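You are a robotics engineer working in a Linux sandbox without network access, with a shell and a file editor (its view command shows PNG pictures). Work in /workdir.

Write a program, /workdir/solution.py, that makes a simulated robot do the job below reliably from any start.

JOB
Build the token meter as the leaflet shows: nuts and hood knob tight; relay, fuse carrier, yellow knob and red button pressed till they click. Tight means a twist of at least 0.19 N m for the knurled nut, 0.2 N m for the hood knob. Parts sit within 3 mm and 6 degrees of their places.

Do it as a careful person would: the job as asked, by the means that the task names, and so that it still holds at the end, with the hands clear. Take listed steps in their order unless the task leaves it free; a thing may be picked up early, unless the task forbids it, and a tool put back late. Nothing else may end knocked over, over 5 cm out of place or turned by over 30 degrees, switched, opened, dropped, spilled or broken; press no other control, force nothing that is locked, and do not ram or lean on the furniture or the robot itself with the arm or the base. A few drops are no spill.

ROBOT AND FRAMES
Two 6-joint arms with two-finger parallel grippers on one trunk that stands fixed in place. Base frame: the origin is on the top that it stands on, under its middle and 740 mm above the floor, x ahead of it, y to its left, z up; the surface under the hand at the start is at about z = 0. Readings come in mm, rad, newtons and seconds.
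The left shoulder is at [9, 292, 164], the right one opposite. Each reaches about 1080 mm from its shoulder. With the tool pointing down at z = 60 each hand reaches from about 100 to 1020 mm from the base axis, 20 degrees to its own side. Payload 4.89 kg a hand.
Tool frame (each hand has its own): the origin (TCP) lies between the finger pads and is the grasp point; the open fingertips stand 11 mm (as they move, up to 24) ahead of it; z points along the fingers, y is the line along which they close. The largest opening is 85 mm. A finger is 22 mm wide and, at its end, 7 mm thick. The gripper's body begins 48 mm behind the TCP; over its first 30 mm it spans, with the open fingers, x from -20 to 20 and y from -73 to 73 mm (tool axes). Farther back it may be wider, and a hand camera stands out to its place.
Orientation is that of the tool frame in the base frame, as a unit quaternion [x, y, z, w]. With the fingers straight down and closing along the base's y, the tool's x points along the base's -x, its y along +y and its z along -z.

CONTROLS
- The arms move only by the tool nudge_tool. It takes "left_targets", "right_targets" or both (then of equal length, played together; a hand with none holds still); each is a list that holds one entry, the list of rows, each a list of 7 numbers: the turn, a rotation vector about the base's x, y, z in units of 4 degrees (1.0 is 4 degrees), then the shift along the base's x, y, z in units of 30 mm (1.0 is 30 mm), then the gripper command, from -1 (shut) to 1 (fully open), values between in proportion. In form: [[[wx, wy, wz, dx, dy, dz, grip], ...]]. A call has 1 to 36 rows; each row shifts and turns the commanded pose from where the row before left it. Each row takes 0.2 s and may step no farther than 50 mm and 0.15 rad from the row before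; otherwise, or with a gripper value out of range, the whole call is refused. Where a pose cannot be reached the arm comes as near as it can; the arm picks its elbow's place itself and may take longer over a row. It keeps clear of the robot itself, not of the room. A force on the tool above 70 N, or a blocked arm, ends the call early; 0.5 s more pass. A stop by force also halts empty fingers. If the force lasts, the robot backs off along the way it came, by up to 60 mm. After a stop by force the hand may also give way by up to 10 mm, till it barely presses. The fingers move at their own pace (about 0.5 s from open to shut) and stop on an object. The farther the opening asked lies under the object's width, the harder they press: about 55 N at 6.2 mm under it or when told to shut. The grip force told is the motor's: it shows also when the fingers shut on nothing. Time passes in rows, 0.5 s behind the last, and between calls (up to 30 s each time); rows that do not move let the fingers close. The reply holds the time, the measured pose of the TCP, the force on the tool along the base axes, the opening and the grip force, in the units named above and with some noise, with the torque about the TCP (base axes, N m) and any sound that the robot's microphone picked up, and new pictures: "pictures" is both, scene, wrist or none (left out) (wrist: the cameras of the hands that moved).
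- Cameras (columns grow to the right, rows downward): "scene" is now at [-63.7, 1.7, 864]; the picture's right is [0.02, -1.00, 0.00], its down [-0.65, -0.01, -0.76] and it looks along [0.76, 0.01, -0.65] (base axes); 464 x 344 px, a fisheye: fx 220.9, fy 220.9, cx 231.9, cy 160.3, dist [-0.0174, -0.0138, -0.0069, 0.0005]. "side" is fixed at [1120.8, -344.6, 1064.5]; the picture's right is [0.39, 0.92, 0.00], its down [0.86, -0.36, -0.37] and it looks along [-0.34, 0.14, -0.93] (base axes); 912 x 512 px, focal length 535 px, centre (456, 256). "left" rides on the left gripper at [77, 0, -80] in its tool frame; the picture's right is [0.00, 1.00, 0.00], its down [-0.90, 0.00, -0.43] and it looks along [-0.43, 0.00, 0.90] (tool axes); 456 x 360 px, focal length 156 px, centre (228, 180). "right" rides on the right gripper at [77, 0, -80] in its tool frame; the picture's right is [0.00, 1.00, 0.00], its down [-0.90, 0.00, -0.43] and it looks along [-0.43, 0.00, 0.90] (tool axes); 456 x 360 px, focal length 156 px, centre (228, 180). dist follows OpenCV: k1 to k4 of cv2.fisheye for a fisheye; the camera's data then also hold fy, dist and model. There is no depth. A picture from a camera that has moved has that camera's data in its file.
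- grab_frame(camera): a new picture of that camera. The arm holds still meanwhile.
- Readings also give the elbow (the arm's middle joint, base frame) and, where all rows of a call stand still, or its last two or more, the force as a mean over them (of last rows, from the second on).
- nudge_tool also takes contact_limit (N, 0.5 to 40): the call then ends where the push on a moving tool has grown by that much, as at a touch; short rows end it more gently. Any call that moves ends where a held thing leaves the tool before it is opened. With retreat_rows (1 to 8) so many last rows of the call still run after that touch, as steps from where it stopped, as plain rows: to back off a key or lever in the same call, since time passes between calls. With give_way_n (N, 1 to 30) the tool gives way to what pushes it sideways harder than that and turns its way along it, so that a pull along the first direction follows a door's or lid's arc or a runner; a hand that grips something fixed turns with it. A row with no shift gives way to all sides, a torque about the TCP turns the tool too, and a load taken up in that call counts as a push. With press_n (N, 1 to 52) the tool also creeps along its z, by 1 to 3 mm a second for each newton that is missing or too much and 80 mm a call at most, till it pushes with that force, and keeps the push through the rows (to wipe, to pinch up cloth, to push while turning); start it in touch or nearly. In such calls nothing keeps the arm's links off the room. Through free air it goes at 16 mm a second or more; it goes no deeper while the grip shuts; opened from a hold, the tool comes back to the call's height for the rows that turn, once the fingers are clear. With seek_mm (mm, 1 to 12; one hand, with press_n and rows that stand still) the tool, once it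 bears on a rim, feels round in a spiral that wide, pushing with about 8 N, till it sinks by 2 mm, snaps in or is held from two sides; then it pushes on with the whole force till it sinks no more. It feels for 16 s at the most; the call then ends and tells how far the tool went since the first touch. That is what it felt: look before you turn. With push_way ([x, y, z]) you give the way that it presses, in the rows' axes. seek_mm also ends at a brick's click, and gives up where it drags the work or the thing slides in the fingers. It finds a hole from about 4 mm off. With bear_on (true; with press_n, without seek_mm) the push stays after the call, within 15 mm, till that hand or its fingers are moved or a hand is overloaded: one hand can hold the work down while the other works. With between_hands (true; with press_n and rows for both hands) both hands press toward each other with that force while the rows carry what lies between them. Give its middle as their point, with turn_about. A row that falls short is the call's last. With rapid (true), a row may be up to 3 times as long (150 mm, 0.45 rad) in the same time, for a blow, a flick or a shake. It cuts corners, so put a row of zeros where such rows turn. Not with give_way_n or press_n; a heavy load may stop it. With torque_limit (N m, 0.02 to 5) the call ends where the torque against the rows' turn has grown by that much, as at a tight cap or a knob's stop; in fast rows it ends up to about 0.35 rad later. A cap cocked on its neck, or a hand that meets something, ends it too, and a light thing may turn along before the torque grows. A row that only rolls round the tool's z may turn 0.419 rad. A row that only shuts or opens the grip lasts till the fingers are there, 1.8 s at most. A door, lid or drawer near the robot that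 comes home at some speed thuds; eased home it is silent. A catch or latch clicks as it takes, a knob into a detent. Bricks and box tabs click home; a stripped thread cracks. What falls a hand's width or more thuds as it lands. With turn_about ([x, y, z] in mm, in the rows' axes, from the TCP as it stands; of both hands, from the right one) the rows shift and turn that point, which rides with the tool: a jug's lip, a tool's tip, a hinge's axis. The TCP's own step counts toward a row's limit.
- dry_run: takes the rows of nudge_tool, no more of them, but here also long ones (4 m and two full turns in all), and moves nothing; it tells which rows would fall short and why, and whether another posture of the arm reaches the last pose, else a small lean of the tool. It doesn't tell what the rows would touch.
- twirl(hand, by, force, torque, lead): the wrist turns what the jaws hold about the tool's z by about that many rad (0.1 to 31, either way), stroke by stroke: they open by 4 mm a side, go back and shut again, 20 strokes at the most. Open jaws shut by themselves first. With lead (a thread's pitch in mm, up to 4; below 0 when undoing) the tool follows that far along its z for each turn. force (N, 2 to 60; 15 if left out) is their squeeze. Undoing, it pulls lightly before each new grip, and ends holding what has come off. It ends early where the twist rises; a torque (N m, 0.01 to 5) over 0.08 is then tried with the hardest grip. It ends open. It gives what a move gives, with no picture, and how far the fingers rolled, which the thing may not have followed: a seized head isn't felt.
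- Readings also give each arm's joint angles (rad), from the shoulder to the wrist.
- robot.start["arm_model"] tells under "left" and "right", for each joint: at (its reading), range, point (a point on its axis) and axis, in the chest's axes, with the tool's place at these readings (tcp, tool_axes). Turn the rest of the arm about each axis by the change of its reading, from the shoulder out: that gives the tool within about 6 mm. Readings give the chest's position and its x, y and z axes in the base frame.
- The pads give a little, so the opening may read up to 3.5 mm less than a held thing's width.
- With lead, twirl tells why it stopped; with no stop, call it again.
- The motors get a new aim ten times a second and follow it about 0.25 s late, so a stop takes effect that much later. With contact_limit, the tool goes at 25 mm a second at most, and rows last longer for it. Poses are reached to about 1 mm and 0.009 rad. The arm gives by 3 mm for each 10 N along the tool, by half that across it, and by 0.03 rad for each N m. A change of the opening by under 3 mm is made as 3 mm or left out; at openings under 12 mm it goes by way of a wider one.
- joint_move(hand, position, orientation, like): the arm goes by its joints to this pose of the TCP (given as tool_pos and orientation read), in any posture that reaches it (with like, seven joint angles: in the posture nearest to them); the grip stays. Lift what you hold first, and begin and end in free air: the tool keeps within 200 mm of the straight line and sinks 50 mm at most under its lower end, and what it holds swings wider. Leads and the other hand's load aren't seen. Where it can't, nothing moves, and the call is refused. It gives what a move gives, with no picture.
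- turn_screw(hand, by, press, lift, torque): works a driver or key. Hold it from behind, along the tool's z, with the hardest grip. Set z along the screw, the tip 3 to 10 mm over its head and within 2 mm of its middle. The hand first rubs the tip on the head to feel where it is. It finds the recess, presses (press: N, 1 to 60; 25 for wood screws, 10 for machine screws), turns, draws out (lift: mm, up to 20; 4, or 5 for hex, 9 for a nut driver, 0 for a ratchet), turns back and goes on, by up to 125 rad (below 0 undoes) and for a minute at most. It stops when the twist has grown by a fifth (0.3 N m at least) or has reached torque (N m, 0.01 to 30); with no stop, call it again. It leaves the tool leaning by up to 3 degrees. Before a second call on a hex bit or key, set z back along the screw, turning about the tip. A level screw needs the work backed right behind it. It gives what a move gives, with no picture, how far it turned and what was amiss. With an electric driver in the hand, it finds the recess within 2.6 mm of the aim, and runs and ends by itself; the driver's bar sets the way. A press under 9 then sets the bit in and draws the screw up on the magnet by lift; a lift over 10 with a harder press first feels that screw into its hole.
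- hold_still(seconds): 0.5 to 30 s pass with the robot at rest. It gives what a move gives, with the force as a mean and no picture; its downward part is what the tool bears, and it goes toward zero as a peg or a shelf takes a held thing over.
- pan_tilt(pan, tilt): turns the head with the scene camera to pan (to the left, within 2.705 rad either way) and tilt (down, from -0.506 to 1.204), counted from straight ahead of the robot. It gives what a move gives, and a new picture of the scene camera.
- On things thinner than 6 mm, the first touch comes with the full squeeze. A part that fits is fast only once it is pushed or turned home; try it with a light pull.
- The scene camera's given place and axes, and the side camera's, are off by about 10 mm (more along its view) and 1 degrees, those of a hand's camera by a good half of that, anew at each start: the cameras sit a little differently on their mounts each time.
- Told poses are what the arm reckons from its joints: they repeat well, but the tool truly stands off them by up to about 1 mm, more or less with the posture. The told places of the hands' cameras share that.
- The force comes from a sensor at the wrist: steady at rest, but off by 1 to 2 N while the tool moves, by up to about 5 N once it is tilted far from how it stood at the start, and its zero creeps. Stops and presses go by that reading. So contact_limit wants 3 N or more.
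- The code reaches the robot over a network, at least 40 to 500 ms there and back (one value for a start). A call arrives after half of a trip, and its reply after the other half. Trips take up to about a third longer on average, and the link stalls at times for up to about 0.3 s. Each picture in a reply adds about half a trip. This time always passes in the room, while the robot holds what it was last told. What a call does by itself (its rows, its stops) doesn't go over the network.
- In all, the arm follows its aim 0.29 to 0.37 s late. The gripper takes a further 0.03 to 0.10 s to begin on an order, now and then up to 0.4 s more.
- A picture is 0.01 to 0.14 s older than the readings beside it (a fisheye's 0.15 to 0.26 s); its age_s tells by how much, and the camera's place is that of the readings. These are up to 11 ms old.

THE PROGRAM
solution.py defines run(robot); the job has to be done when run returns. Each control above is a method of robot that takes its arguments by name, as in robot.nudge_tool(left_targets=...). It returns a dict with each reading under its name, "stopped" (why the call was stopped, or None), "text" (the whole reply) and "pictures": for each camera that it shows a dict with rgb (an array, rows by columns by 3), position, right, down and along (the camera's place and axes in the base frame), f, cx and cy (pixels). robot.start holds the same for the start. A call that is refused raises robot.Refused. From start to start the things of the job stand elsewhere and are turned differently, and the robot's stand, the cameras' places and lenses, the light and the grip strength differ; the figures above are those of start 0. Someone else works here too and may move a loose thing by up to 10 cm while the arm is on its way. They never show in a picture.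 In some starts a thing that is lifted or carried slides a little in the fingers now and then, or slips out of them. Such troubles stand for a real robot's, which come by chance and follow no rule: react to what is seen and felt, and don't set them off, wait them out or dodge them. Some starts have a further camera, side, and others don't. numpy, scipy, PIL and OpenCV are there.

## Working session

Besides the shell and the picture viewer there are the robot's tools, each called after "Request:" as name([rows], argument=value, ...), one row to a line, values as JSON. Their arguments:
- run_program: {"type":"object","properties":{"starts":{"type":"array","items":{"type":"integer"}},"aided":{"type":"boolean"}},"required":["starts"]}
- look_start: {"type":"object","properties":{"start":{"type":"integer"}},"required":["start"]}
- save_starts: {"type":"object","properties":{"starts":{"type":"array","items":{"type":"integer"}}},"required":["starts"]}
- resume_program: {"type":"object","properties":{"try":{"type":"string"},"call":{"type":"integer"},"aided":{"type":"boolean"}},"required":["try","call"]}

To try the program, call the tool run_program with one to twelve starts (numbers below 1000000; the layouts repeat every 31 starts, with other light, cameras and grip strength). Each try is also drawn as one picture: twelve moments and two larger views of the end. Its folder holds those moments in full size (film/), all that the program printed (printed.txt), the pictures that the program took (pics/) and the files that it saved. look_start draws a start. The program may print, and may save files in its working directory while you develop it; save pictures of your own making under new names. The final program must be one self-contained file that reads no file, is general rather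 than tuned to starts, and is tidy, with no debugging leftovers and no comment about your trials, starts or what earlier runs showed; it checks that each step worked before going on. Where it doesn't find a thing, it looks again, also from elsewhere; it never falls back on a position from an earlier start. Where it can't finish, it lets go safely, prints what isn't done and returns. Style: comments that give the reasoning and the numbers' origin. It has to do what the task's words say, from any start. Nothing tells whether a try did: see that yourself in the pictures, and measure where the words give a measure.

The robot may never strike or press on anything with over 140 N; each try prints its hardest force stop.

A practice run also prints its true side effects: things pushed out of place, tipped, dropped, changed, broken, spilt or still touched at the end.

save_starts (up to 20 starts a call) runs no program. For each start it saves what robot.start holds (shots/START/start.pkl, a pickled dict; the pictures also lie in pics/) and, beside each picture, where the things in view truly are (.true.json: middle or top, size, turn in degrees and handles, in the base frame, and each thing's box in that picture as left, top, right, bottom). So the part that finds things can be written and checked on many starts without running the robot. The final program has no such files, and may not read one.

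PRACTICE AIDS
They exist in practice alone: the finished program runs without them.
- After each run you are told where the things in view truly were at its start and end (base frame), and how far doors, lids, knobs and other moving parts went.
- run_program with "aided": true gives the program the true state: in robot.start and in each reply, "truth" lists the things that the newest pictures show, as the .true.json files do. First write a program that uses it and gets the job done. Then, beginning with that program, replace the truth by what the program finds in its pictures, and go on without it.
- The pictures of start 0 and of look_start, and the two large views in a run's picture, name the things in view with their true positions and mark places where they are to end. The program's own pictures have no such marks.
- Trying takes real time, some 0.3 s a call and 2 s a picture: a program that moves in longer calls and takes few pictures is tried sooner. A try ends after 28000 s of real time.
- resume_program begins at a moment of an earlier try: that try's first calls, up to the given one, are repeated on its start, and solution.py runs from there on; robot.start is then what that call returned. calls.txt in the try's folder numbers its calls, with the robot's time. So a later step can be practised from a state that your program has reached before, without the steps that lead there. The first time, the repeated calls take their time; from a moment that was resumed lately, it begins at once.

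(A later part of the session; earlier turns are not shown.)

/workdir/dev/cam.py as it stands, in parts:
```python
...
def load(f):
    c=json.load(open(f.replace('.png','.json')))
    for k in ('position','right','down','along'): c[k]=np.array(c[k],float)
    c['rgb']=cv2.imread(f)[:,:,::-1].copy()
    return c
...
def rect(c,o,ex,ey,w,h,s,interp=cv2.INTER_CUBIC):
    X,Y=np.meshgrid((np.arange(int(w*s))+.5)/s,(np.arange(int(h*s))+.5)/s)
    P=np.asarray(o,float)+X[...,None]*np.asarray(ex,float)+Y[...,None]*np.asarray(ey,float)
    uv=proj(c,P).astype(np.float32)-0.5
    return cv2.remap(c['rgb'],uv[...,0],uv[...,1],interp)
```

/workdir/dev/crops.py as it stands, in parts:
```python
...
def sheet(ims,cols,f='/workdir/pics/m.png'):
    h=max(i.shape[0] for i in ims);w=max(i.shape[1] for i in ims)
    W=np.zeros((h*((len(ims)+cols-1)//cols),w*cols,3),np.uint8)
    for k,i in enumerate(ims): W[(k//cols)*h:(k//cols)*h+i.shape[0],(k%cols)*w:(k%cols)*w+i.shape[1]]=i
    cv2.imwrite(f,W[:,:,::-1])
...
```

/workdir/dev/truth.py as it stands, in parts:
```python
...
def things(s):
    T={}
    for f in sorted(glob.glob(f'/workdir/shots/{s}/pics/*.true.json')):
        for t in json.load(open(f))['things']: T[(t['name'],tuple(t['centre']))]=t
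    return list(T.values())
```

```bash
cd /workdir; cat dev/base.py; cat dev/kin.py; cat dev/vis0.py
```

```text
import math, pickle
import numpy as np
from scipy.spatial.transform import Rotation as Rot

DOWN = np.diag([-1.0, 1.0, -1.0])
def rz(a): return Rot.from_euler('z', a, degrees=True).as_matrix()
def ry(a): return Rot.from_euler('y', a, degrees=True).as_matrix()
def rx(a): return Rot.from_euler('x', a, degrees=True).as_matrix()

class Hand:
    def __init__(s, robot, side, r):
        s.robot, s.side = robot, side
        s.grip = 1.0
        s.read(r)
    def read(s, r):
        s.r = r
        s.p = np.array(r[s.side + '_tool_pos'], float)
        s.R = Rot.from_quat(r[s.side + '_orientation']).as_matrix()
        s.gap = r[s.side + '_finger_gap']
        s.F = np.array(r[s.side + '_ft_force'])
        s.q = np.array(r[s.side + '_joint angles'])
    def rows(s, p0, R0, p, R, step=40.0, rstep=0.13):
        d = np.asarray(p, float) - p0
        w = Rot.from_matrix(R @ R0.T).as_rotvec()
        n = max(1, math.ceil(np.linalg.norm(d) / step), math.ceil(np.linalg.norm(w) / rstep))
        return [list(np.degrees(w) / 4 / n) + list(d / 30 / n) + [s.grip] for _ in range(n)]
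    def send(s, rows, **k):
        for i in range(0, len(rows), 36):
            kk = dict(k)
            if i + 36 < len(rows): kk.pop('pictures', None)
            r = s.robot.nudge_tool(**{s.side + '_targets': [[list(map(float, x)) for x in rows[i:i + 36]]]}, **kk)
            s.read(r)
            if r['stopped']:
                print('STOPPED', r['stopped']); break
        return r
    def go(s, p, R=None, step=40.0, still=0, **k):
        R = s.R if R is None else R
        return s.send(s.rows(s.p, s.R, p, R, step) + [[0] * 6 + [s.grip]] * still, **k)

CAM = np.array([77.0, 0, -80.0])
def tool_for_cam(cpos, R):
    return np.asarray(cpos, float) - R @ CAM

def arm_points(side, p, R):
    s = 1.0 if side == 'right' else -1.0
    base = np.array([60.0, -420.0 * s, 164.0])
    z = R[:, 2]
    W = np.asarray(p, float) - 242.0 * z
    d = W - base
    r = math.hypot(d[0], d[1])
    if r < 200: return None
    a = math.atan2(d[1], d[0]) - s * math.asin(134.0 / r)
    e = np.array([math.cos(a), math.sin(a), 0.0]); n = np.array([-e[1], e[0], 0.0]); l = s * n
    a6 = np.cross(z, n)
    if np.linalg.norm(a6) < 0.15: return None
    a6 /= np.linalg.norm(a6)
    K = W - 100.0 * a6
    kr, kz = (K - base) @ e, K[2] - base[2]
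    D = math.hypot(kr, kz)
    if D > 815: return None
    el = math.atan2(kz, kr) + math.acos((D * D + 425.0 ** 2 - 392.0 ** 2) / (2 * D * 425.0))
    E = base + 425.0 * (math.cos(el) * e + np.array([0, 0, math.sin(el)]))
    roll = math.atan2(-R[:, 0] @ np.cross(z, a6), -R[:, 0] @ a6)
    return dict(base=base, E=E, K=K, W=W, l=l, a6=a6, D=D, roll=roll, q1=a * s)

def arm_capsules(A, p, R):
    l, E, K, W = A['l'], A['E'], A['K'], A['W']
    z = R[:, 2]
    return [(A['base'] + 138 * l, E + 138 * l, 56), (E + 10 * l, E + 150 * l, 62), (E + 7 * l, K - 127 * l, 42),
            (K - 135 * l, K, 44), (K - 20 * A['a6'], W, 44), (W - 15 * z, p - 110 * z, 44),
            (p + R @ [0, -50, -65], p + R @ [0, 50, -65], 24), (p + R @ [80, -15, -90], p + R @ [80, 15, -90], 25),
            (p + R @ [0, -48, -40], p + R @ [0, -46, 3], 12), (p + R @ [0, 48, -40], p + R @ [0, 46, 3], 12)]

def box_dist(P, box):
    c, R, h = box
    q = np.abs((P - c) @ R) - h
    return np.linalg.norm(np.maximum(q, 0), axis=-1) + np.minimum(q.max(-1), 0)

def clearance(side, p, R, boxes):
    p = np.asarray(p, float)
    A = arm_points(side, p, R)
    if A is None or abs(A['roll']) > 3.0: return -999
    t = np.linspace(0, 1, 14)[:, None]
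    best = 999
    for a, b, r in arm_capsules(A, p, R):
        P = a + t * (b - a)
        best = min(best, P[:, 2].min() - r, *[box_dist(P, bx).min() - r for bx in boxes])
    return best

def truth_boxes(things):
    out = []
    for t in things:
        c = np.array(t['centre'], float); sz = np.array(t['size'], float); Y = rz(t['yaw'])
        if 'leaflet' in t['name']:
            Y = rz(t['yaw'] - 90)
            out.append((c + Y @ [22, 0, 3], Y @ ry(-30), np.array([3, 210, 149.])))
        elif t['tilt']:
            out.append((c, np.eye(3), np.array([20, 20, c[2]])))
        else:
            out.append((c, Y, sz / 2))
    return out
import math
import cv2
import numpy as np
from scipy.spatial.transform import Rotation

def rot(axis, degrees):
    return Rotation.from_euler(axis, degrees, degrees=True).as_matrix()

def pose(p=(0, 0, 0), R=None):
    T = np.eye(4)
    T[:3, 3] = p
    if R is not None:
        T[:3, :3] = R
    return T

def flat(x, y, yaw=0.0, z=0.0):
    return pose((x, y, z), rot('z', yaw))

def nudged(T, step):
    """T moved in its own axes by step: mm, then degrees."""
    return T @ pose(step[:3], Rotation.from_rotvec(np.radians(step[3:6])).as_matrix())

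def inv(T):
    return pose(-T[:3, :3].T @ T[:3, 3], T[:3, :3].T)

def apply(T, P):
    return np.asarray(P, float) @ T[:3, :3].T + T[:3, 3]

def unit(v):
    return v / np.maximum(np.linalg.norm(v, axis=-1, keepdims=True), 1e-9)

def box(x, y, size_x, size_y, z0, z1):
    return (x - size_x / 2, y - size_y / 2, z0, x + size_x / 2, y + size_y / 2, z1)

def loop(x, y, size_x, size_y, z):
    c = [(x + i * size_x / 2, y + j * size_y / 2, z) for i, j in ((-1, -1), (1, -1), (1, 1), (-1, 1))]
    return [(c[k - 1], c[k]) for k in range(4)]

def box_lines(b):
    x, y, sx, sy = (b[0] + b[3]) / 2, (b[1] + b[4]) / 2, b[3] - b[0], b[4] - b[1]
    low, high = loop(x, y, sx, sy, b[2]), loop(x, y, sx, sy, b[5])
    return low + high + [(a[0], c[0]) for a, c in zip(low, high)]

def walls(x, y, size_x, size_y, thick, z0, z1):
    dx, dy = (size_x - thick) / 2, (size_y - thick) / 2
    return ([box(x + s * dx, y, thick, size_y, z0, z1) for s in (-1, 1)]
            + [box(x, y + s * dy, size_x, thick, z0, z1) for s in (-1, 1)])

class Shape:
    def __init__(self, boxes=(), rods=(), lines=(), rings=(), fill=()):
        self.boxes = np.array(list(boxes) + list(fill), float).reshape(-1, 6)
        self.rods = np.array(rods, float).reshape(-1, 5)
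        self.lines = np.array([l for b in boxes for l in box_lines(b)] + list(lines), float).reshape(-1, 2, 3)
        self.rings = np.array(list(rings) + [(x, y, r, z) for x, y, r, *zs in rods for z in zs], float).reshape(-1, 4)

    def edges(self, eye, spacing):
        lines = list(self.lines)
        for x, y, r, z0, z1 in self.rods:
            d = eye[:2] - (x, y)
            if np.hypot(*d) > 1.2 * r:
                for s in (-1, 1):
                    a = math.atan2(d[1], d[0]) + s * math.acos(r / np.hypot(*d))
                    lines.append(np.array([(x + r * math.cos(a), y + r * math.sin(a), z) for z in (z0, z1)]))
        points, tangents = [], []
        for a, b in lines:
            n = int(np.linalg.norm(b - a) / spacing + 0.37)
            points.append(a + (np.arange(n)[:, None] + 1.0) / (n + 1) * (b - a))
            tangents.append(np.tile(unit(b - a), (n, 1)))
        for x, y, r, z in self.rings:
            a = np.linspace(0, 2 * np.pi, max(8, int(2 * np.pi * r / spacing + 0.37)), endpoint=False)
            points.append(np.c_[x + r * np.cos(a), y + r * np.sin(a), 0 * a + z])
            tangents.append(np.c_[-np.sin(a), np.cos(a), 0 * a])
        return np.vstack(points), np.vstack(tangents)

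    def hides(self, eye, P, grow=-0.15):
        D = P - eye
        D = np.where(np.abs(D) < 1e-9, 1e-9, D)[:, None]
        a, b = (self.boxes[:, :3] - grow - eye) / D, (self.boxes[:, 3:] + grow - eye) / D
        enter, leave = np.minimum(a, b).max(-1), np.maximum(a, b).min(-1)
        hidden = (np.maximum(enter, 0) < np.minimum(leave, 1)).any(-1)
        c = self.rods[:, :2] - eye[:2]
        dd = (D[..., :2] ** 2).sum(-1)
        mid = (D[..., :2] * c).sum(-1) / dd
        half = np.sqrt(np.maximum(mid ** 2 - ((c ** 2).sum(-1) - (self.rods[:, 2] + grow) ** 2) / dd, 0))
        a, b = (self.rods[:, 3] - grow - eye[2]) / D[..., 2], (self.rods[:, 4] + grow - eye[2]) / D[..., 2]
        enter, leave = np.maximum(mid - half, np.minimum(a, b)), np.minimum(mid + half, np.maximum(a, b))
        return hidden | (np.maximum(enter, 0) < np.minimum(leave, 1)).any(-1)

def sample(image, uv):
    m = (uv.reshape(-1, 2) - 0.5).astype(np.float32)
    n = len(m)
    m = np.resize(m, (n // 1024 + 1, 1024, 2)) if n else np.zeros((1, 1, 2), np.float32)
    out = cv2.remap(image, m, None, cv2.INTER_LINEAR, borderMode=cv2.BORDER_REPLICATE)
    return out.reshape(-1, *image.shape[2:])[:n].reshape(uv.shape[:-1] + image.shape[2:])

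def edge_offsets(image, uv, normal, reach):
    steps = np.arange(-reach - 1.0, reach + 1.01, 0.5)
    line = uv[:, None] + steps[:, None] * normal[:, None]
    side = (normal[:, ::-1] * (1, -1))[:, None]
    profile = (sample(image, line) + sample(image, line + side) + sample(image, line - side)) / 3
    slope = np.linalg.norm(profile[:, 2:] - profile[:, :-2], axis=-1)
    low, mid, high = slope[:, :-2], slope[:, 1:-1], slope[:, 2:]
    at = steps[2:-2]
    score = np.where((mid >= low) & (mid > high), mid, 0) * np.exp(-(at / reach) ** 2)
    i, k = np.arange(len(uv)), score.argmax(1)
    low, mid, high = low[i, k], mid[i, k], high[i, k]
    offset = at[k] + np.clip(0.25 * (high - low) / np.maximum(2 * mid - low - high, 1e-3), -0.5, 0.5)
    return offset, np.where(score[i, k] > 0, mid, 0)
```

```bash
cd /workdir; cat dev/dimfit.py; cat dev/f_plate2.py; cat dev/f_plate.py; cat dev/f_parts.py; cat dev/f_fing.py; cat dev/e3.py; cat dev/cam.py dev/crops.py dev/truth.py dev/mont.py
```

```text
import sys,pickle; sys.path.insert(0,'/workdir/dev')
from vis0 import *
from crops import sheet,gam
np.set_printoptions(precision=2,suppress=True,linewidth=150)
def camT(v): return pose(v['position'],Rotation.from_matrix(np.stack([v['right'],v['down'],v['along']],1)).as_matrix())
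def prj(Tco,P,f=156.4,k1=0):
    Q=apply(Tco,P); n=Q[:,:2]/np.maximum(Q[:,2:],1e-3)
    return n*(1+k1*(n**2).sum(1,keepdims=True))*f+[228,180],Q[:,2]
def fmask(v):
    m=np.ones((360,456),np.uint8)
    cv2.fillPoly(m,[np.array([(146,213),(174,213),(176,245),(150,310),(150,335),(310,335),(310,310),(286,245),(288,213),(316,213),(375,275),(456,285),(456,360),(0,360),(0,285),(85,275)])],0)
    m[:3]=0;m[:,:3]=0;m[:,-3:]=0
    return m
def dimfit(views,d,free,shape,where,cam,spacing=2.5,reaches=(4,3,2,2,1.5,1.5),prior={},mask=fmask,quiet=False):
    """views: dicts; d: params; shape(d,v)->Shape; where(d,v,i)->pose; cam(d,v)->camera pose"""
    d=dict(d); d0=dict(d)
    imgs=[v['rgb'].astype(np.float32) for v in views]
    def geo(d,i):
        v=views[i]; S=shape(d,v); Tco=inv(cam(d,v))@where(d,v,i); eye=inv(Tco)[:3,3]
        P,T=S.edges(eye,spacing); return S,Tco,eye,P,T
    for reach in reaches:
        rows=[];rs=[];ws=[];draw=[]
        for i,v in enumerate(views):
            S,Tco,eye,P,T=geo(d,i); kw=dict(f=d.get('f',156.4),k1=d.get('k1',0)/100)
            uv,z=prj(Tco,P,**kw); t=prj(Tco,P+.1*T,**kw)[0]-uv; n=unit(t)[:,::-1]*(1,-1)
            ok=(z>10)&~S.hides(eye,P)&(uv>0).all(1)&(uv<(455,359)).all(1)
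            ok[ok]=mask(v)[uv[ok,1].astype(int),uv[ok,0].astype(int)]>0
            off,st=edge_offsets(imgs[i],uv[ok],n[ok],reach)
            J=np.zeros((ok.sum(),len(free)))
            for j,k in enumerate(free):
                if '#' in k and int(k.split('#')[1])!=i: continue
                e=dict(d);e[k]+=1e-3
                _,T2,_,P2,_=geo(e,i)
                if len(P2)==len(P): J[:,j]=((prj(T2,P2,f=e.get('f',156.4),k1=e.get('k1',0)/100)[0]-uv)*n).sum(1)[ok]/1e-3
            rows.append(J);rs.append(off);ws.append(np.clip((st-5)/30,0,1));draw.append((uv[ok],n[ok],off,st))
        J=np.vstack(rows);r=np.concatenate(rs);w0=np.concatenate(ws);dx=np.zeros(len(free))
        pw=np.array([1/prior.get(k.split('#')[0],5.)**2 for k in free])*0.25; x=np.array([d[k]-d0[k] for k in free])
        for it in range(6):
            w=w0/(1+((r-J@dx)/(0.25*reach))**2)
            H=J.T@(J*w[:,None])+np.diag(pw); dx=np.linalg.solve(H,J.T@(w*r)-pw*x)
        for k,e in zip(free,dx): d[k]+=e
    sd=np.sqrt(np.diag(np.linalg.inv(H)))*0.5
    if not quiet: print('med',np.median(np.abs(r[w0>.3])).round(3),' '.join(f'{k}={d[k]:.2f}'+(f'(±{s:.1f})' if s>0.15 else '') for k,s in zip(free,sd)))
    return d,draw
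def overlay(v,dr,size=600,pad=12):
    uv,n,off,st=dr
    if len(uv)==0: return np.zeros((size,size,3),np.uint8)
    lo=np.maximum(uv.min(0)-pad,0).astype(int);hi=np.minimum(uv.max(0)+pad,(456,360)).astype(int); s=size/max(hi-lo)
    im=gam(cv2.resize(v['rgb'][lo[1]:hi[1],lo[0]:hi[0]],None,fx=s,fy=s,interpolation=cv2.INTER_CUBIC)).copy()
    for p,o,g in zip(uv,off,st):
        q=((p-lo)*s*16-8).astype(int)
        cv2.circle(im,tuple(q.tolist()),14,(255,0,255) if g<10 else (0,255,0) if abs(o)<0.6 else (255,0,0),-1,cv2.LINE_AA,4)
    return im[:size,:size]
def handeye(d,v): return nudged(camT(v),[d[k] for k in('cx','cy','cz','ca','cb','cc')])
HE=['cx','cy','cz','ca','cb','cc']
def on_table(d,v,i): return flat(d['x']+d.get(f'dx#{i}',0),d['y']+d.get(f'dy#{i}',0),d['yaw'],d.get('z',0)+d.get(f'dz#{i}',0))
from f_plate import *
d=pickle.load(open('plate_d.pkl','rb'))
d.update(ph=8,ul=86,uw=50,ut=2,uh=12,ux=62,pz=23,hh=83,ah=48)
pv=[]
for i in range(len(V)):
    for k in 'xyz': d[f'd{k}#{i}']=0.; pv.append(f'd{k}#{i}')
free=[k for k in d if k not in('z','k1')]
d,dr=dimfit(V,d,free,shape,on_table,handeye,3,(2,1.5,1.5,1),prior=dict(dx=.4,dy=.4,dz=.4),quiet=True)
print(' '.join(f'{k}={v:.2f}' for k,v in d.items() if '#' not in k))
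print(np.array([d[k] for k in pv]).reshape(-1,3).T)
print(np.median(np.abs(np.concatenate([x[2] for x in dr]))))
pickle.dump(d,open('plate_d2.pkl','wb'))
from dimfit import *
L=pickle.load(open('/workdir/runs/006_start0/log.pkl','rb'))
L5=pickle.load(open('/workdir/runs/005_start0/log.pkl','rb'))
V=[v for k,v in L.items() if k.startswith('plate')]+[L5[k] for k in ('P1','P2','P3','P6','P7','P8','P9','P10')]+[L['timer_board_obl60'],L['fuse_carrier_obl120'],L['fuse_carrier_obl60']]
d=dict(x=785,y=-150,yaw=90,z=0,cx=-2.7,cy=-2.9,cz=12.5,ca=0,cb=.1,cc=.2,f=156.4,k1=0,pl=250,pw=160,ph=5,
  tx=-90,ty=-43,tl=42,tw=36,th=13,tt=2.2, rx=-44,ry=-43,rl=26,rw=32,rh=13,rt=2.2, fx=-6,fy=-43,fl=18,fw=30,fh=13,ft=2.2, ux=65,uy=-43,ul=88,uw=51,uh=10,ut=2.2,
  s0=-105,s1=-35,s2=58,s3=25,sr=4,sh=13,pr=2,pz=21, mx=-88,my=0,mr=3,mh=80,mcr=7,mch=11, hx=-25,hy=0,hr=3,hh=80,hch=66,hcr=3.5, bx=102,by=-3,br=3,bh=80,bcr=6,bch=11,
  ax=16,ay=31,ar=3,ah=45,ex=97,ey=47,gx=117,gy=72,gs=6,gh=17)
def shape(d,v):
    ph=d['ph']; fill=[];lines=[]
    for k in 'trfu':
        a=[d[k+c] for c in 'xylw']; t=d[k+'t']; h=d[k+'h']
        fill+=walls(*a,t,ph,h); lines+=box_lines(box(*a,ph,h))+loop(a[0],a[1],a[2]-2*t,a[3]-2*t,h)+loop(a[0],a[1],a[2]-2*t,a[3]-2*t,ph)
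    so=[(d['s0'],d['s2']),(d['s1'],d['s2']),(d['s0'],d['s3']),(d['s1'],d['s3'])]
    rods=[(x,y,d['sr'],ph,d['sh']) for x,y in so]+[(x,y,d['pr'],d['sh'],d['pz']) for x,y in so[:3]]
    for k in 'mhb': rods+=[(d[k+'x'],d[k+'y'],d[k+'cr'],ph,d[k+'ch']),(d[k+'x'],d[k+'y'],d[k+'r'],d[k+'ch'],d[k+'h'])]
    rods+=[(d['ax'],d['ay'],d['ar'],ph,d['ah']),(d['ex'],d['ey'],d['ar'],ph,d['ah'])]
    return Shape([box(0,0,d['pl'],d['pw'],0,ph)]+[box(i*d['gx'],j*d['gy'],d['gs'],d['gs'],ph,d['gh']) for i in(-1,1) for j in(-1,1)],rods,lines,fill=fill)
if __name__=='__main__':
    d,dr=dimfit(V,d,['x','y','yaw']+HE,shape,on_table,handeye,4,(4,3,2))
    free=[k for k in d if k not in('f','k1','z')]
    d,dr=dimfit(V,d,free,shape,on_table,handeye,4,(3,2,2,1.5))
    pickle.dump(d,open('/workdir/dev/plate_d.pkl','wb'))
    sheet([overlay(V[i],dr[i],900)[:620] for i in (9,10,13,14,21,22)],2)
from dimfit import *
L=pickle.load(open('/workdir/runs/006_start0/log.pkl','rb'))
D=pickle.load(open('plate_d2.pkl','rb'))
he={k:D[k] for k in HE}
ims=[]
def go(pre,d,shape,fixed=(),extra=[],show=(0,),he=he,hef=[],spacing=1.5,first=(5,4,3)):
    V=[v for k,v in L.items() if k.startswith(pre)]+[L[k] for k in extra]
    d=dict(d,z=0,**he); pv=[]
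    for i in range(len(V)):
        for k in 'xyz': d[f'd{k}#{i}']=0.; pv.append(f'd{k}#{i}')
    d,dr=dimfit(V,d,['x','y','yaw']+hef,shape,on_table,handeye,spacing,first,quiet=True)
    free=[k for k in d if k not in HE and k not in fixed and k!='z']+hef
    d,dr=dimfit(V,d,free,shape,on_table,handeye,spacing,(4,3,2,1.5,1.5),prior=dict(dx=.3,dy=.3,dz=.3),quiet=True)
    print(pre,np.median(np.abs(np.concatenate([x[2] for x in dr]))).round(2),' '.join(f'{k}={v:.2f}' for k,v in d.items() if '#' not in k and (k not in HE or hef)))
    for i in show: ims.append(overlay(V[i],dr[i],360))
    return d
def track(d,v):
    e=(d['l']-d['e'])/2
    return Shape([box(0,0,d['l']-2*d['e'],d['w'],0,d['fl']),box(-e,0,d['e'],d['w'],0,d['h']),box(e,0,d['e'],d['w'],0,d['h'])],
       [(d['p1'],d['py'],d['pr'],d['fl'],d['ph']),(d['p2'],d['py'],d['pr'],d['fl'],d['ph'])],
       rings=[(-d['hx'],-d['hy'],d['hr'],d['h']),(d['hx'],d['hy'],d['hr'],d['h']),(d['mx'],d['my'],d['mr'],d['fl'])])
go('token_track',dict(x=899,y=-547,yaw=51,l=100,w=42,e=20,h=24,fl=10,p1=-20,p2=3,py=-12,pr=1.8,ph=17,hx=40,hy=8,hr=3.4,mx=12,my=10,mr=7.5),track,show=(0,2,3))
def board(d,v):
    return Shape([box(0,0,d['l'],d['w'],0,d['t']),box(d['bx'],d['by'],d['bl'],d['bw'],d['t'],d['h']),box(d['kx'],d['ky'],d['kl'],d['kw'],d['t'],d['kh'])],
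       [(d['ox'],d['o1'],d['or'],d['t'],d['oh']),(d['ox'],d['o2'],d['or'],d['t'],d['oh'])],rings=[(i*d['hx'],j*d['hy'],d['hr'],d['t']) for i,j in((-1,-1),(-1,1),(1,1))])
go('timer_board',dict(x=669,y=-413,yaw=99,l=80,w=44,t=2,bx=0,by=1,bl=41,bw=21,h=26,kx=-32,ky=0,kl=9,kw=14,kh=4,ox=31,o1=-4,o2=-12,**{'or':3},oh=10,hx=34,hy=16,hr=2.6),board,show=(1,2))
go('transformer',dict(x=847,y=-331,yaw=103,l=36,w=30,h=28,cl=16,cw=29,ch=32),lambda d,v:Shape([box(0,0,d['l'],d['w'],0,d['h'])],lines=loop(0,0,d['cl'],d['cw'],d['h']+1.5),fill=[box(0,0,d['cl'],d['cw'],d['h'],d['ch']-.5)]),show=(0,4))
go('cash_cup',dict(x=717,y=-526,yaw=3,l=80,w=44,h=40,t=2),lambda d,v:Shape(lines=box_lines(box(0,0,d['l'],d['w'],0,d['h']))[:8]+loop(0,0,d['l']-2*d['t'],d['w']-2*d['t'],d['h']),fill=walls(0,0,d['l'],d['w'],d['t'],0,d['h'])),show=(0,4))
go('relay',dict(x=913,y=-449,yaw=-85,l=32,w=26,h=20),lambda d,v:Shape([box(0,0,d['l'],d['w'],0,d['h'])]),show=(4,))
go('fuse',dict(x=831,y=-405,yaw=-115,l=30,w=24,h=12),lambda d,v:Shape([box(0,0,d['l'],d['w'],0,d['h'])]),show=(6,))
go('knurled',dict(x=632,y=-134,yaw=0,r=12,h=15,hr=3),lambda d,v:Shape(rods=[(0,0,d['r'],0,d['h'])],rings=[(0,0,d['hr'],d['h'])]),extra=['plate1','plate6','plate15'],show=(0,))
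go('minutes',dict(x=601,y=-546,yaw=0,r=12,h=18),lambda d,v:Shape(rods=[(0,0,d['r'],0,d['h'])]),show=(5,))
go('round_mag',dict(x=943,y=-371,yaw=0,r=7,h=18),lambda d,v:Shape(rods=[(0,0,d['r'],0,d['h'])]),show=(2,))
L.update({'rail'+k:v for k,v in pickle.load(open('/workdir/runs/005_start0/log.pkl','rb')).items() if k in('P1','P7','P8','P9')})
L.update({'cover'+k:v for k,v in L.items() if k in('railP7','railP8','track_cover_obl60','plate4','plate6','plate3')})
go('rail',dict(x=930,y=-172,yaw=-4,l=36,w=12,h=11,hx=11,hr=2.5),lambda d,v:Shape([box(0,0,d['l'],d['w'],0,d['h'])],rings=[(s*d['hx'],0,d['hr'],d['h']) for s in(-1,1)]),extra=['round_magnet_top160','plate4','plate3','track_cover_obl60'],show=(1,))
go('cover',dict(x=970,y=-89,yaw=89,l=100,w=42,t=3,bl=26,bw=12,h=18,hx=40,hy=8,hr=3.5),lambda d,v:Shape([box(0,0,d['bl'],d['bw'],d['t'],d['h'])],lines=loop(0,0,d['l'],d['w'],d['t']),rings=[(s*d['hx'],s*d['hy'],d['hr'],d['t']) for s in(-1,1)]),show=(0,3))
def hood(d,v):
    return Shape([box(0,0,d['l'],d['w'],0,d['h']),box(d['bx'],d['by'],d['bl'],d['bw'],d['h'],d['bh'])],lines=loop(d['wx'],d['wy'],d['wl'],d['ww'],d['h'])+loop(d['bx'],d['by'],d['sl'],d['sw'],d['bh']),
      rings=[(d['h1'],d['y1'],d['r1'],d['h']),(d['h2'],d['y2'],d['r2'],d['h']),(d['h3'],d['y3'],d['r3'],d['h'])])
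for k in range(7): L[f'HH{k}']=L[f'hood{k}']
d=go('HH',dict(x=829,y=85,yaw=-3,l=244,w=154,h=62,bx=38,by=0,bl=28,bw=54,bh=81,wx=-70,wy=40,wl=48,ww=26,sl=4,sw=30,h1=-88,y1=0,r1=4,h2=-25,y2=0,r2=4,h3=100,y3=-3,r3=4),hood,he={k:0 for k in HE},hef=HE,spacing=3,show=(0,2),first=(8,6,4,3))
sheet(ims,5)
from dimfit import *
L=pickle.load(open('/workdir/runs/008_start0/log.pkl','rb'))
D=pickle.load(open('plate_d2.pkl','rb'))
def tip(gap): return 11+math.sqrt(57.5**2-(gap/2-5.5)**2)-44
def shape(d,v):
    g=v['gap']/2+d['dg']; t=tip(v['gap'])+d['dt']; lines=[];fill=[]
    for s in(-1,1):
        y0,y1=s*g,s*(g+d['th']); x=d['w']; z0=t-d['len']; z1=t-d['cz_']; xe=d['xe']
        lines+=[((x,y0,z0),(x,y0,z1)),((x,y1,z0),(x,y1,z1)),((x,y0,z0),(x,y1,z0)),((x,y0,z1),(x,y1,z1)),((-x,y0,z0),(-x,y0,z1)),((-xe,y0,t),(xe,y0,t))]
    return Shape(lines=lines)
full=lambda v:np.ones((360,456),np.uint8)
def where(d,v,i): return pose(v['tp'],v['tR'])
ims=[]
for k in ('own85','own60','own44','own30','own20','own12'):
    v=L[k]; print(k,np.round((inv(pose(v['tp'],v['tR']))@camT(v))[:3,3],2),end=' ')
    d=dict({k:D[k] for k in HE},dg=0,dt=0,th=7,w=11,len=37.5,cz_=3,xe=8)
    d,dr=dimfit([v],d,['dg','dt','th','len','cz_'],shape,where,handeye,1.0,(3,2,1.5,1.5),mask=full)
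    ims.append(overlay(v,dr[0],900)[:340])
sheet(ims,2)
def path_ok(side, a, b, boxes, m):
    (p0, R0), (p1, R1) = a, b
    w = Rot.from_matrix(R1 @ R0.T).as_rotvec()
    n = max(2, int(np.linalg.norm(p1 - p0) / 15 + np.linalg.norm(w) / 0.08))
    return all(clearance(side, p0 + t * (p1 - p0), Rot.from_rotvec(w * t).as_matrix() @ R0, boxes) > m for t in np.linspace(0, 1, n)[1:])
rng = np.random.default_rng(0)
def route(side, a, b, boxes, m=8):
    if path_ok(side, a, b, boxes, m): return [b]
    up = np.array([0, 0, 1.])
    for dz in (50, 100):
        w = [a, (a[0] + up * dz, a[1]), (b[0] + up * dz, b[1]), b]
        if all(path_ok(side, w[i], w[i + 1], boxes, m) for i in range(3)): return w[1:]
    for k in range(300):
        v = ((a[0] + b[0]) / 2 + rng.normal(0, 70, 3) + [-40, 0, 70], rz(rng.uniform(-90, 90)) @ DOWN)
        if clearance(side, *v, boxes) < m: continue
        for dz in (0, 40):
            w = [a, (a[0] + up * dz, a[1]), v, (b[0] + up * dz, b[1]), b]
            if all(path_ok(side, w[i], w[i + 1], boxes, m) for i in range(4)): return w[1:]
def shot(h, name, p, R, boxes, log):
    p = np.asarray(p, float)
    if clearance(h.side, p, R, boxes) < 10: return False
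    w = route(h.side, (h.p, h.R), (p, R), boxes)
    if w is None: return False
    rows = []; a = (h.p, h.R)
    for b in w:
        rows += h.rows(*a, *b, step=30) + [[0] * 6 + [h.grip]]; a = b
    r = h.send(rows + [[0] * 6 + [h.grip]] * 3, pictures='wrist')
    log[name] = dict(r['pictures'][h.side], tp=h.p, tR=h.R, q=h.q, side=h.side, gap=h.gap)
    return True
def around(h, t, boxes, log, tag=''):
    c = np.array(t['centre'], float); top = t['foot_top_z'][1]; nm = t['name'].replace(' ', '_') + tag
    big = max(t['size']) > 60
    for yaw in (0, 90, 160, -90):
        R = rz(yaw) @ DOWN
        for dz in (0, 15, 30, 60):
            cp = np.array([c[0], c[1], top + 106 + dz]) + rz(yaw) @ [-22, 0, 0]
            if shot(h, f'{nm}_top{yaw}', tool_for_cam(cp, R), R, boxes, log): break
    for yaw in (-120, -60, 0, 60, 120):
        R = rz(yaw) @ ry(-35) @ DOWN
        for dz in (0, 12, 25, 45):
            cp = np.array([c[0], c[1], top + 46 + dz]) + rz(yaw) @ [-(75 if big else 52) - dz * .6, 0, 0]
            if shot(h, f'{nm}_obl{yaw}', tool_for_cam(cp, R), R, boxes, log): break
def run(robot):
    log = {}
    T = THINGS
    boxes = truth_boxes(T) + [(np.array([785, -150, 42.]), np.eye(3), np.array([78, 124, 43.]))]
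    h = Hand(robot, 'right', robot.start); g = Hand(robot, 'left', robot.start)
    g.go([560, 330, 330], DOWN)
    for i, (yaw, tilt, c) in enumerate([(0, 0, (720, -150, 260)), (0, -20, (640, -150, 220)), (60, 0, (750, -220, 210)), (120, 0, (830, -220, 210)), (165, 0, (860, -170, 210)),
                                        (-60, 0, (750, -80, 210)), (-120, 0, (830, -80, 210)), (0, 0, (740, -230, 195)), (0, 0, (740, -80, 195)), (0, 0, (780, -200, 195)), (0, 0, (780, -100, 195)),
                                        (0, -35, (660, -210, 125)), (0, -35, (660, -90, 125)), (90, -35, (790, -310, 125)), (60, -35, (730, -290, 125)), (-60, -30, (700, -20, 150)), (110, -30, (850, -290, 130))]):
        R = rz(yaw) @ ry(tilt) @ DOWN
        print(i, shot(h, f'plate{i}', tool_for_cam(c, R), R, boxes, log))
    for t in T:
        if t['centre'][1] < -100 and t['centre'][0] < 935 and 'leaflet' not in t['name']:
            around(h, t, boxes, log)
    for t in T:
        if t['name'] in ('round magnet', 'track cover'): around(h, t, boxes, log)
    shot(h, 'park', [600, -450, 330], DOWN, boxes, log)
    for t in T:
        if t['centre'][1] > 100: around(g, t, boxes, log, 'L')
    for i, (yaw, tilt, c) in enumerate([(0, 0, (740, 85, 240)), (0, 0, (800, 85, 200)), (-90, 0, (830, 160, 220)), (90, 0, (830, 40, 220)), (0, -30, (650, 85, 150)), (-90, -30, (830, 230, 150)), (-150, 0, (900, 130, 220))]):
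        R = rz(yaw) @ ry(tilt) @ DOWN
        print(i, shot(g, f'hood{i}', tool_for_cam(c, R), R, boxes, log))
    pickle.dump(log, open('log.pkl', 'wb'))
    print(list(log))
import json, numpy as np, cv2
def load(f):
    c=json.load(open(f.replace('.png','.json')))
    for k in ('position','right','down','along'): c[k]=np.array(c[k],float)
    c['rgb']=cv2.imread(f)[:,:,::-1].copy()
    return c
def ray(c,u,v):
    d=c['along']+c['right']*(u-c['cx'])/c['f']+c['down']*(v-c['cy'])/c['f']
    return d/np.linalg.norm(d)
def atz(c,u,v,z):
    d=ray(c,u,v); return c['position']+d*(z-c['position'][2])/d[2]
def proj(c,P):
    D=np.asarray(P,float)-c['position']
    z=D@c['along']
    return np.stack([c['cx']+c['f']*(D@c['right'])/z,c['cy']+c['f']*(D@c['down'])/z],-1)
def rect(c,o,ex,ey,w,h,s,interp=cv2.INTER_CUBIC):
    X,Y=np.meshgrid((np.arange(int(w*s))+.5)/s,(np.arange(int(h*s))+.5)/s)
    P=np.asarray(o,float)+X[...,None]*np.asarray(ex,float)+Y[...,None]*np.asarray(ey,float)
    uv=proj(c,P).astype(np.float32)-0.5
    return cv2.remap(c['rgb'],uv[...,0],uv[...,1],interp)
import sys,pickle; sys.path.insert(0,'/workdir/dev')
from cam import *
def crop(c,P,rad,out=360):
    # virtual camera turned toward P, rad mm half width
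    P=np.asarray(P,float); a=P-c['position']; D=np.linalg.norm(a); a/=D
    r=np.cross(c['down'],a); r/=np.linalg.norm(r); d=np.cross(a,r)
    return rect(c,P-r*rad-d*rad,r,d,2*rad,2*rad,out/2/rad)[:out,:out]
def sheet(ims,cols,f='/workdir/pics/m.png'):
    h=max(i.shape[0] for i in ims);w=max(i.shape[1] for i in ims)
    W=np.zeros((h*((len(ims)+cols-1)//cols),w*cols,3),np.uint8)
    for k,i in enumerate(ims): W[(k//cols)*h:(k//cols)*h+i.shape[0],(k%cols)*w:(k%cols)*w+i.shape[1]]=i
    cv2.imwrite(f,W[:,:,::-1])
def gam(im,g=0.7): return (255*(im/255.)**g).astype(np.uint8)
from scipy.spatial.transform import Rotation as Rot
def fix(v,x):
    C=np.stack([v['right'],v['down'],v['along']],1); o=v['position']+C@np.asarray(x[:3]); C=C@Rot.from_rotvec(np.asarray(x[3:6])/100).as_matrix()
    return dict(v,position=o,right=C[:,0],down=C[:,1],along=C[:,2])
def top(c,centre,yaw,z,w,h,s,grid=10,g=0.75):
    a=np.radians(yaw); ex=np.array([np.cos(a),np.sin(a),0]); ey=np.array([-np.sin(a),np.cos(a),0])
    im=gam(rect(c,np.r_[centre[:2],z]-ex*w/2+ey*h/2,ex,-ey,w,h,s),g).copy()
    for x in range(-int(w/2//grid)*grid,int(w/2)+1,grid):
        for y in range(-int(h/2//grid)*grid,int(h/2)+1,grid):
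            cv2.circle(im,(int((x+w/2)*s),int((h/2-y)*s)),2 if (x%50==0 and y%50==0) else 1,(255,0,255),-1)
    return im
import json,glob
def things(s):
    T={}
    for f in sorted(glob.glob(f'/workdir/shots/{s}/pics/*.true.json')):
        for t in json.load(open(f))['things']: T[(t['name'],tuple(t['centre']))]=t
    return list(T.values())
import sys
from PIL import Image, ImageDraw
def mont(files,out,cols=2,scale=2,crop=None,rot=0):
    ims=[]
    for f in files:
        im=Image.open(f).convert('RGB')
        if crop: im=im.crop(crop)
        if rot: im=im.rotate(rot,expand=True)
        im=im.resize((int(im.width*scale),int(im.height*scale)),Image.LANCZOS)
        ImageDraw.Draw(im).text((3,3),f.split('/')[-1],fill=(255,255,0))
        ims.append(im)
    w=max(i.width for i in ims);h=max(i.height for i in ims)
    W=Image.new('RGB',(w*cols,h*((len(ims)+cols-1)//cols)))
    for i,im in enumerate(ims): W.paste(im,((i%cols)*w,(i//cols)*h))
    W.save(out)
if __name__=='__main__':
    mont(sys.argv[3:],'/workdir/pics/m.png',int(sys.argv[1]),float(sys.argv[2]))
```

View /workdir/pics/leaf.png

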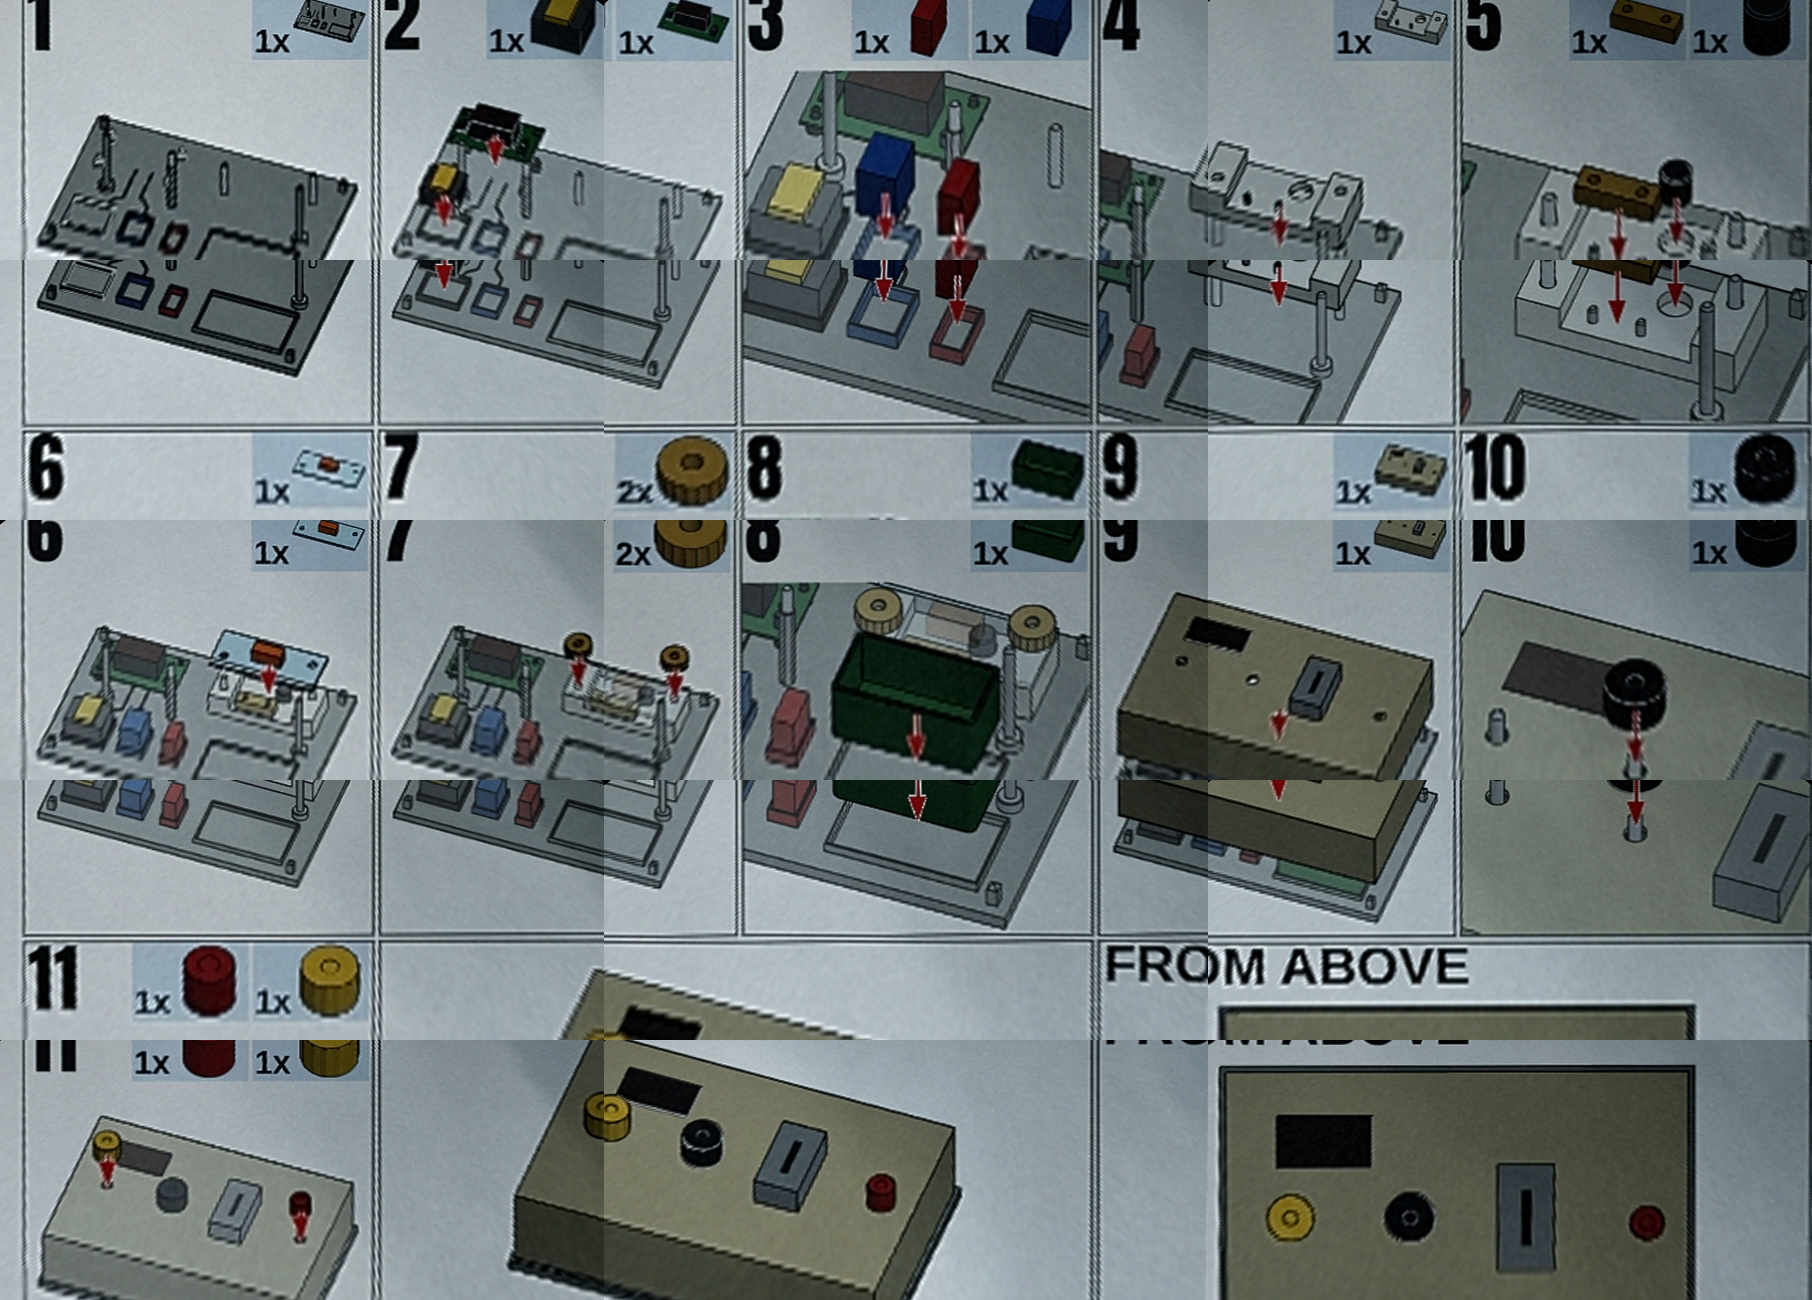

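View /workdir/start0/pics/000_side.png

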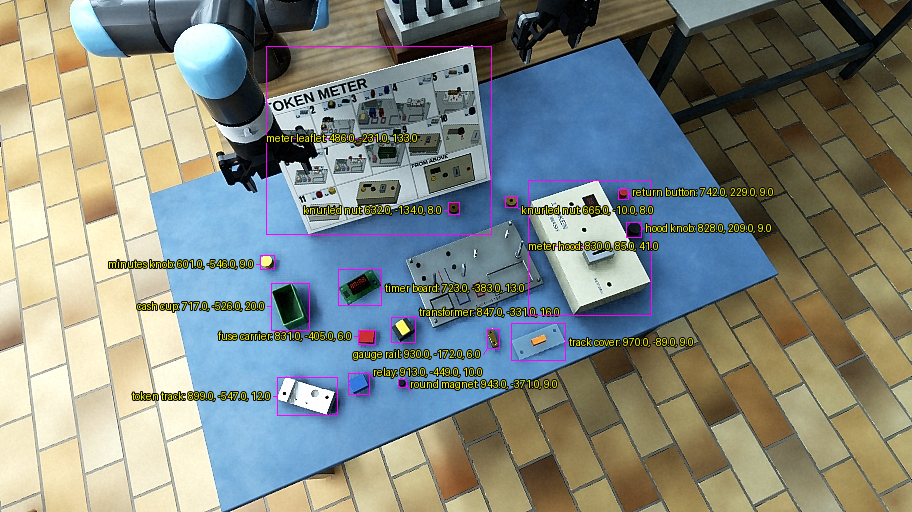

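View /workdir/start0/pics/000_scene.png

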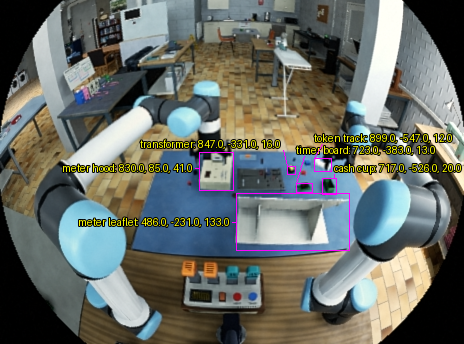

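```bash
cd /workdir/dev; python3 -c "
from truth import things
import json
T=things(0)
print(json.dumps(T[0]))
for s in range(31):
    T=things(s)
    print(s,len(T),[ (t['name'][:9],[round(x) for x in t['centre']],round(t['yaw'])) for t in T if 'plate' in t['name'] or 'leaflet' in t['name'] or 'hood'==t['name'][-4:]])
print(sorted({t['name'] for s in range(31) for t in things(s)}))
"; ls ../shots/1 ../shots/1/pics
```

```text
{"name": "timer board", "centre": [723.0, -383.0, 13.0], "size": [80.0, 44.0, 26.0], "yaw": 101.0, "tilt": 0, "foot_top_z": [0.0, 26.0], "box": [338, 269, 381, 305]}
0 16 [('meter hoo', [830, 85, 41], -3), ('meter lea', [486, -231, 133], 86)]
1 16 [('meter hoo', [700, 128, 41], 42), ('meter lea', [484, -291, 133], 81)]
2 16 [('meter hoo', [631, 173, 41], -60), ('meter lea', [473, -225, 133], 88)]
3 16 [('meter hoo', [717, 186, 41], -175), ('meter lea', [501, -279, 133], 90)]
4 16 [('meter hoo', [831, 240, 41], 89), ('meter lea', [490, -244, 133], 89)]
5 16 [('meter hoo', [726, 26, 41], -101), ('meter lea', [490, -274, 133], 94)]
6 16 [('meter hoo', [692, 220, 41], -17), ('meter lea', [501, -237, 133], 89)]
7 16 [('meter hoo', [720, 125, 41], -59), ('meter lea', [474, -277, 133], 84)]
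8 16 [('meter hoo', [682, 75, 41], 180), ('meter lea', [473, -254, 133], 85)]
9 16 [('meter hoo', [632, 224, 41], -61), ('meter lea', [515, -234, 133], 88)]
10 16 [('meter hoo', [620, 229, 41], -44), ('meter lea', [525, -208, 133], 88)]
11 16 [('meter hoo', [661, 172, 41], 175), ('meter lea', [571, -222, 133], 93)]
12 16 [('meter hoo', [669, 162, 41], -171), ('meter lea', [490, -223, 133], 91)]
13 16 [('meter hoo', [634, 226, 41], 144), ('meter lea', [517, -178, 133], 96)]
14 16 [('meter hoo', [673, 184, 41], 125), ('meter lea', [483, -253, 133], 92)]
15 16 [('meter hoo', [748, 265, 41], -158), ('meter lea', [519, -198, 133], 89)]
16 16 [('meter hoo', [816, 154, 41], -82), ('meter lea', [542, -212, 133], 87)]
17 16 [('meter hoo', [758, 263, 41], -6), ('meter lea', [484, -242, 133], 88)]
18 16 [('meter hoo', [692, 250, 41], 118), ('meter lea', [495, -263, 133], 97)]
19 16 [('meter hoo', [727, 154, 41], -14), ('meter lea', [473, -241, 133], 92)]
20 16 [('meter hoo', [652, 223, 41], 9), ('meter lea', [525, -171, 133], 100)]
21 16 [('meter hoo', [697, 143, 41], 63), ('meter lea', [489, -269, 133], 83)]
22 16 [('meter hoo', [712, 273, 41], -6), ('meter lea', [480, -232, 133], 83)]
23 16 [('meter hoo', [780, 73, 41], -3), ('meter lea', [465, -267, 133], 93)]
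24 16 [('meter hoo', [744, 96, 41], 87), ('meter lea', [512, -254, 133], 91)]
25 16 [('meter hoo', [811, 132, 41], -54), ('meter lea', [502, -219, 133], 87)]
26 16 [('meter hoo', [640, 136, 41], -95), ('meter lea', [484, -240, 133], 94)]
27 16 [('meter hoo', [677, 150, 41], 168), ('meter lea', [498, -262, 133], 89)]
28 16 [('meter hoo', [704, 233, 41], 35), ('meter lea', [507, -241, 133], 88)]
29 16 [('meter hoo', [686, 154, 41], 77), ('meter lea', [488, -245, 133], 86)]
30 16 [('meter hoo', [783, 96, 41], -127), ('meter lea', [495, -304, 133], 90)]
['cash cup', 'fuse carrier', 'gauge rail', 'hood knob', 'knurled nut', 'meter hood', 'meter leaflet', 'minutes knob', 'relay', 'return button', 'round magnet', 'timer board', 'token track', 'track cover', 'transformer']
../shots/1:
pics
start.pkl

../shots/1/pics:
000_left.json
000_left.png
000_left.true.json
000_right.json
000_right.png
000_right.true.json
000_scene.json
000_scene.png
000_scene.true.json
000_side.json
000_side.png
000_side.true.json
```

```bash
cd /workdir/dev; cat > plates.py <<'EOF'
from crops import *
from truth import things
import pickle
out={};ims=[]
for s in range(31):
    c=load(f'../shots/{s}/pics/000_side.png')
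    # picture: columns = -y ... use x down
    im=rect(c,(450,-760,8),(0,1,0),(1,0,0),1160,620,0.4)
    L=np.log(im.astype(np.float32)+8)
    b=L[...,2]-L[...,0]; m=np.median(b)
    fg=(b<m*0.6).astype(np.float32)
    best=(-1e9,)
    for yaw in range(-20,21,2):
        k=np.zeros((141,141),np.float32)
        for g,val in ((16,-1.5),(0,1)):
            cv2.fillPoly(k,[np.round(cv2.boxPoints(((70,70),((248+g)*.4,(158+g)*.4),yaw))).astype(int)],val)
        r=cv2.filter2D(fg,-1,k)
        y0,x0=int((700-450)*.4),int((-260+760)*.4)
        sub=r[y0:y0+75,x0:x0+90]; i=np.unravel_index(sub.argmax(),sub.shape)
        if sub[i]>best[0]: best=(sub[i],(i[0]+y0+.5)/.4+450,(i[1]+x0+.5)/.4-760,yaw)
    out[s]=(best[1],best[2],90-best[3]); print(s,np.round(out[s]))
    im=im.copy(); cv2.polylines(im,[np.round(cv2.boxPoints((((best[2]+760)*.4,(best[1]-450)*.4),(248*.4,158*.4),best[3]))).astype(int)],True,(255,0,255),1)
    cv2.putText(im,str(s),(3,15),0,.5,(255,255,0)); ims.append(im)
pickle.dump(out,open('plates.pkl','wb'))
sheet(ims[:28],4)
EOF
python3 plates.py
```

```text
0 [ 776. -161.   90.]
1 [ 791. -249.   90.]
2 [ 789. -206.   90.]
3 [ 786. -161.   90.]
4 [ 784. -159.   90.]
5 [ 779. -259.   90.]
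6 [ 766. -156.   90.]
7 [ 801. -214.   90.]
8 [ 804. -259.   90.]
9 [ 791. -149.   90.]
10 [ 779. -159.   90.]
11 [ 766. -146.   90.]
12 [ 789. -156.   90.]
13 [ 779. -166.   90.]
14 [ 784. -136.   90.]
15 [ 796. -161.   90.]
16 [ 786. -251.   90.]
17 [ 784. -139.   90.]
18 [ 786. -156.   90.]
19 [ 781. -236.   90.]
20 [ 791. -156.   90.]
21 [ 779. -251.   90.]
22 [ 779. -144.   90.]
23 [ 789. -244.   90.]
24 [ 784. -246.   90.]
25 [ 786. -249.   90.]
26 [ 774. -249.   90.]
27 [ 799. -249.   90.]
28 [ 789. -156.   90.]
29 [ 789. -249.   90.]
30 [ 784. -251.   90.]
```

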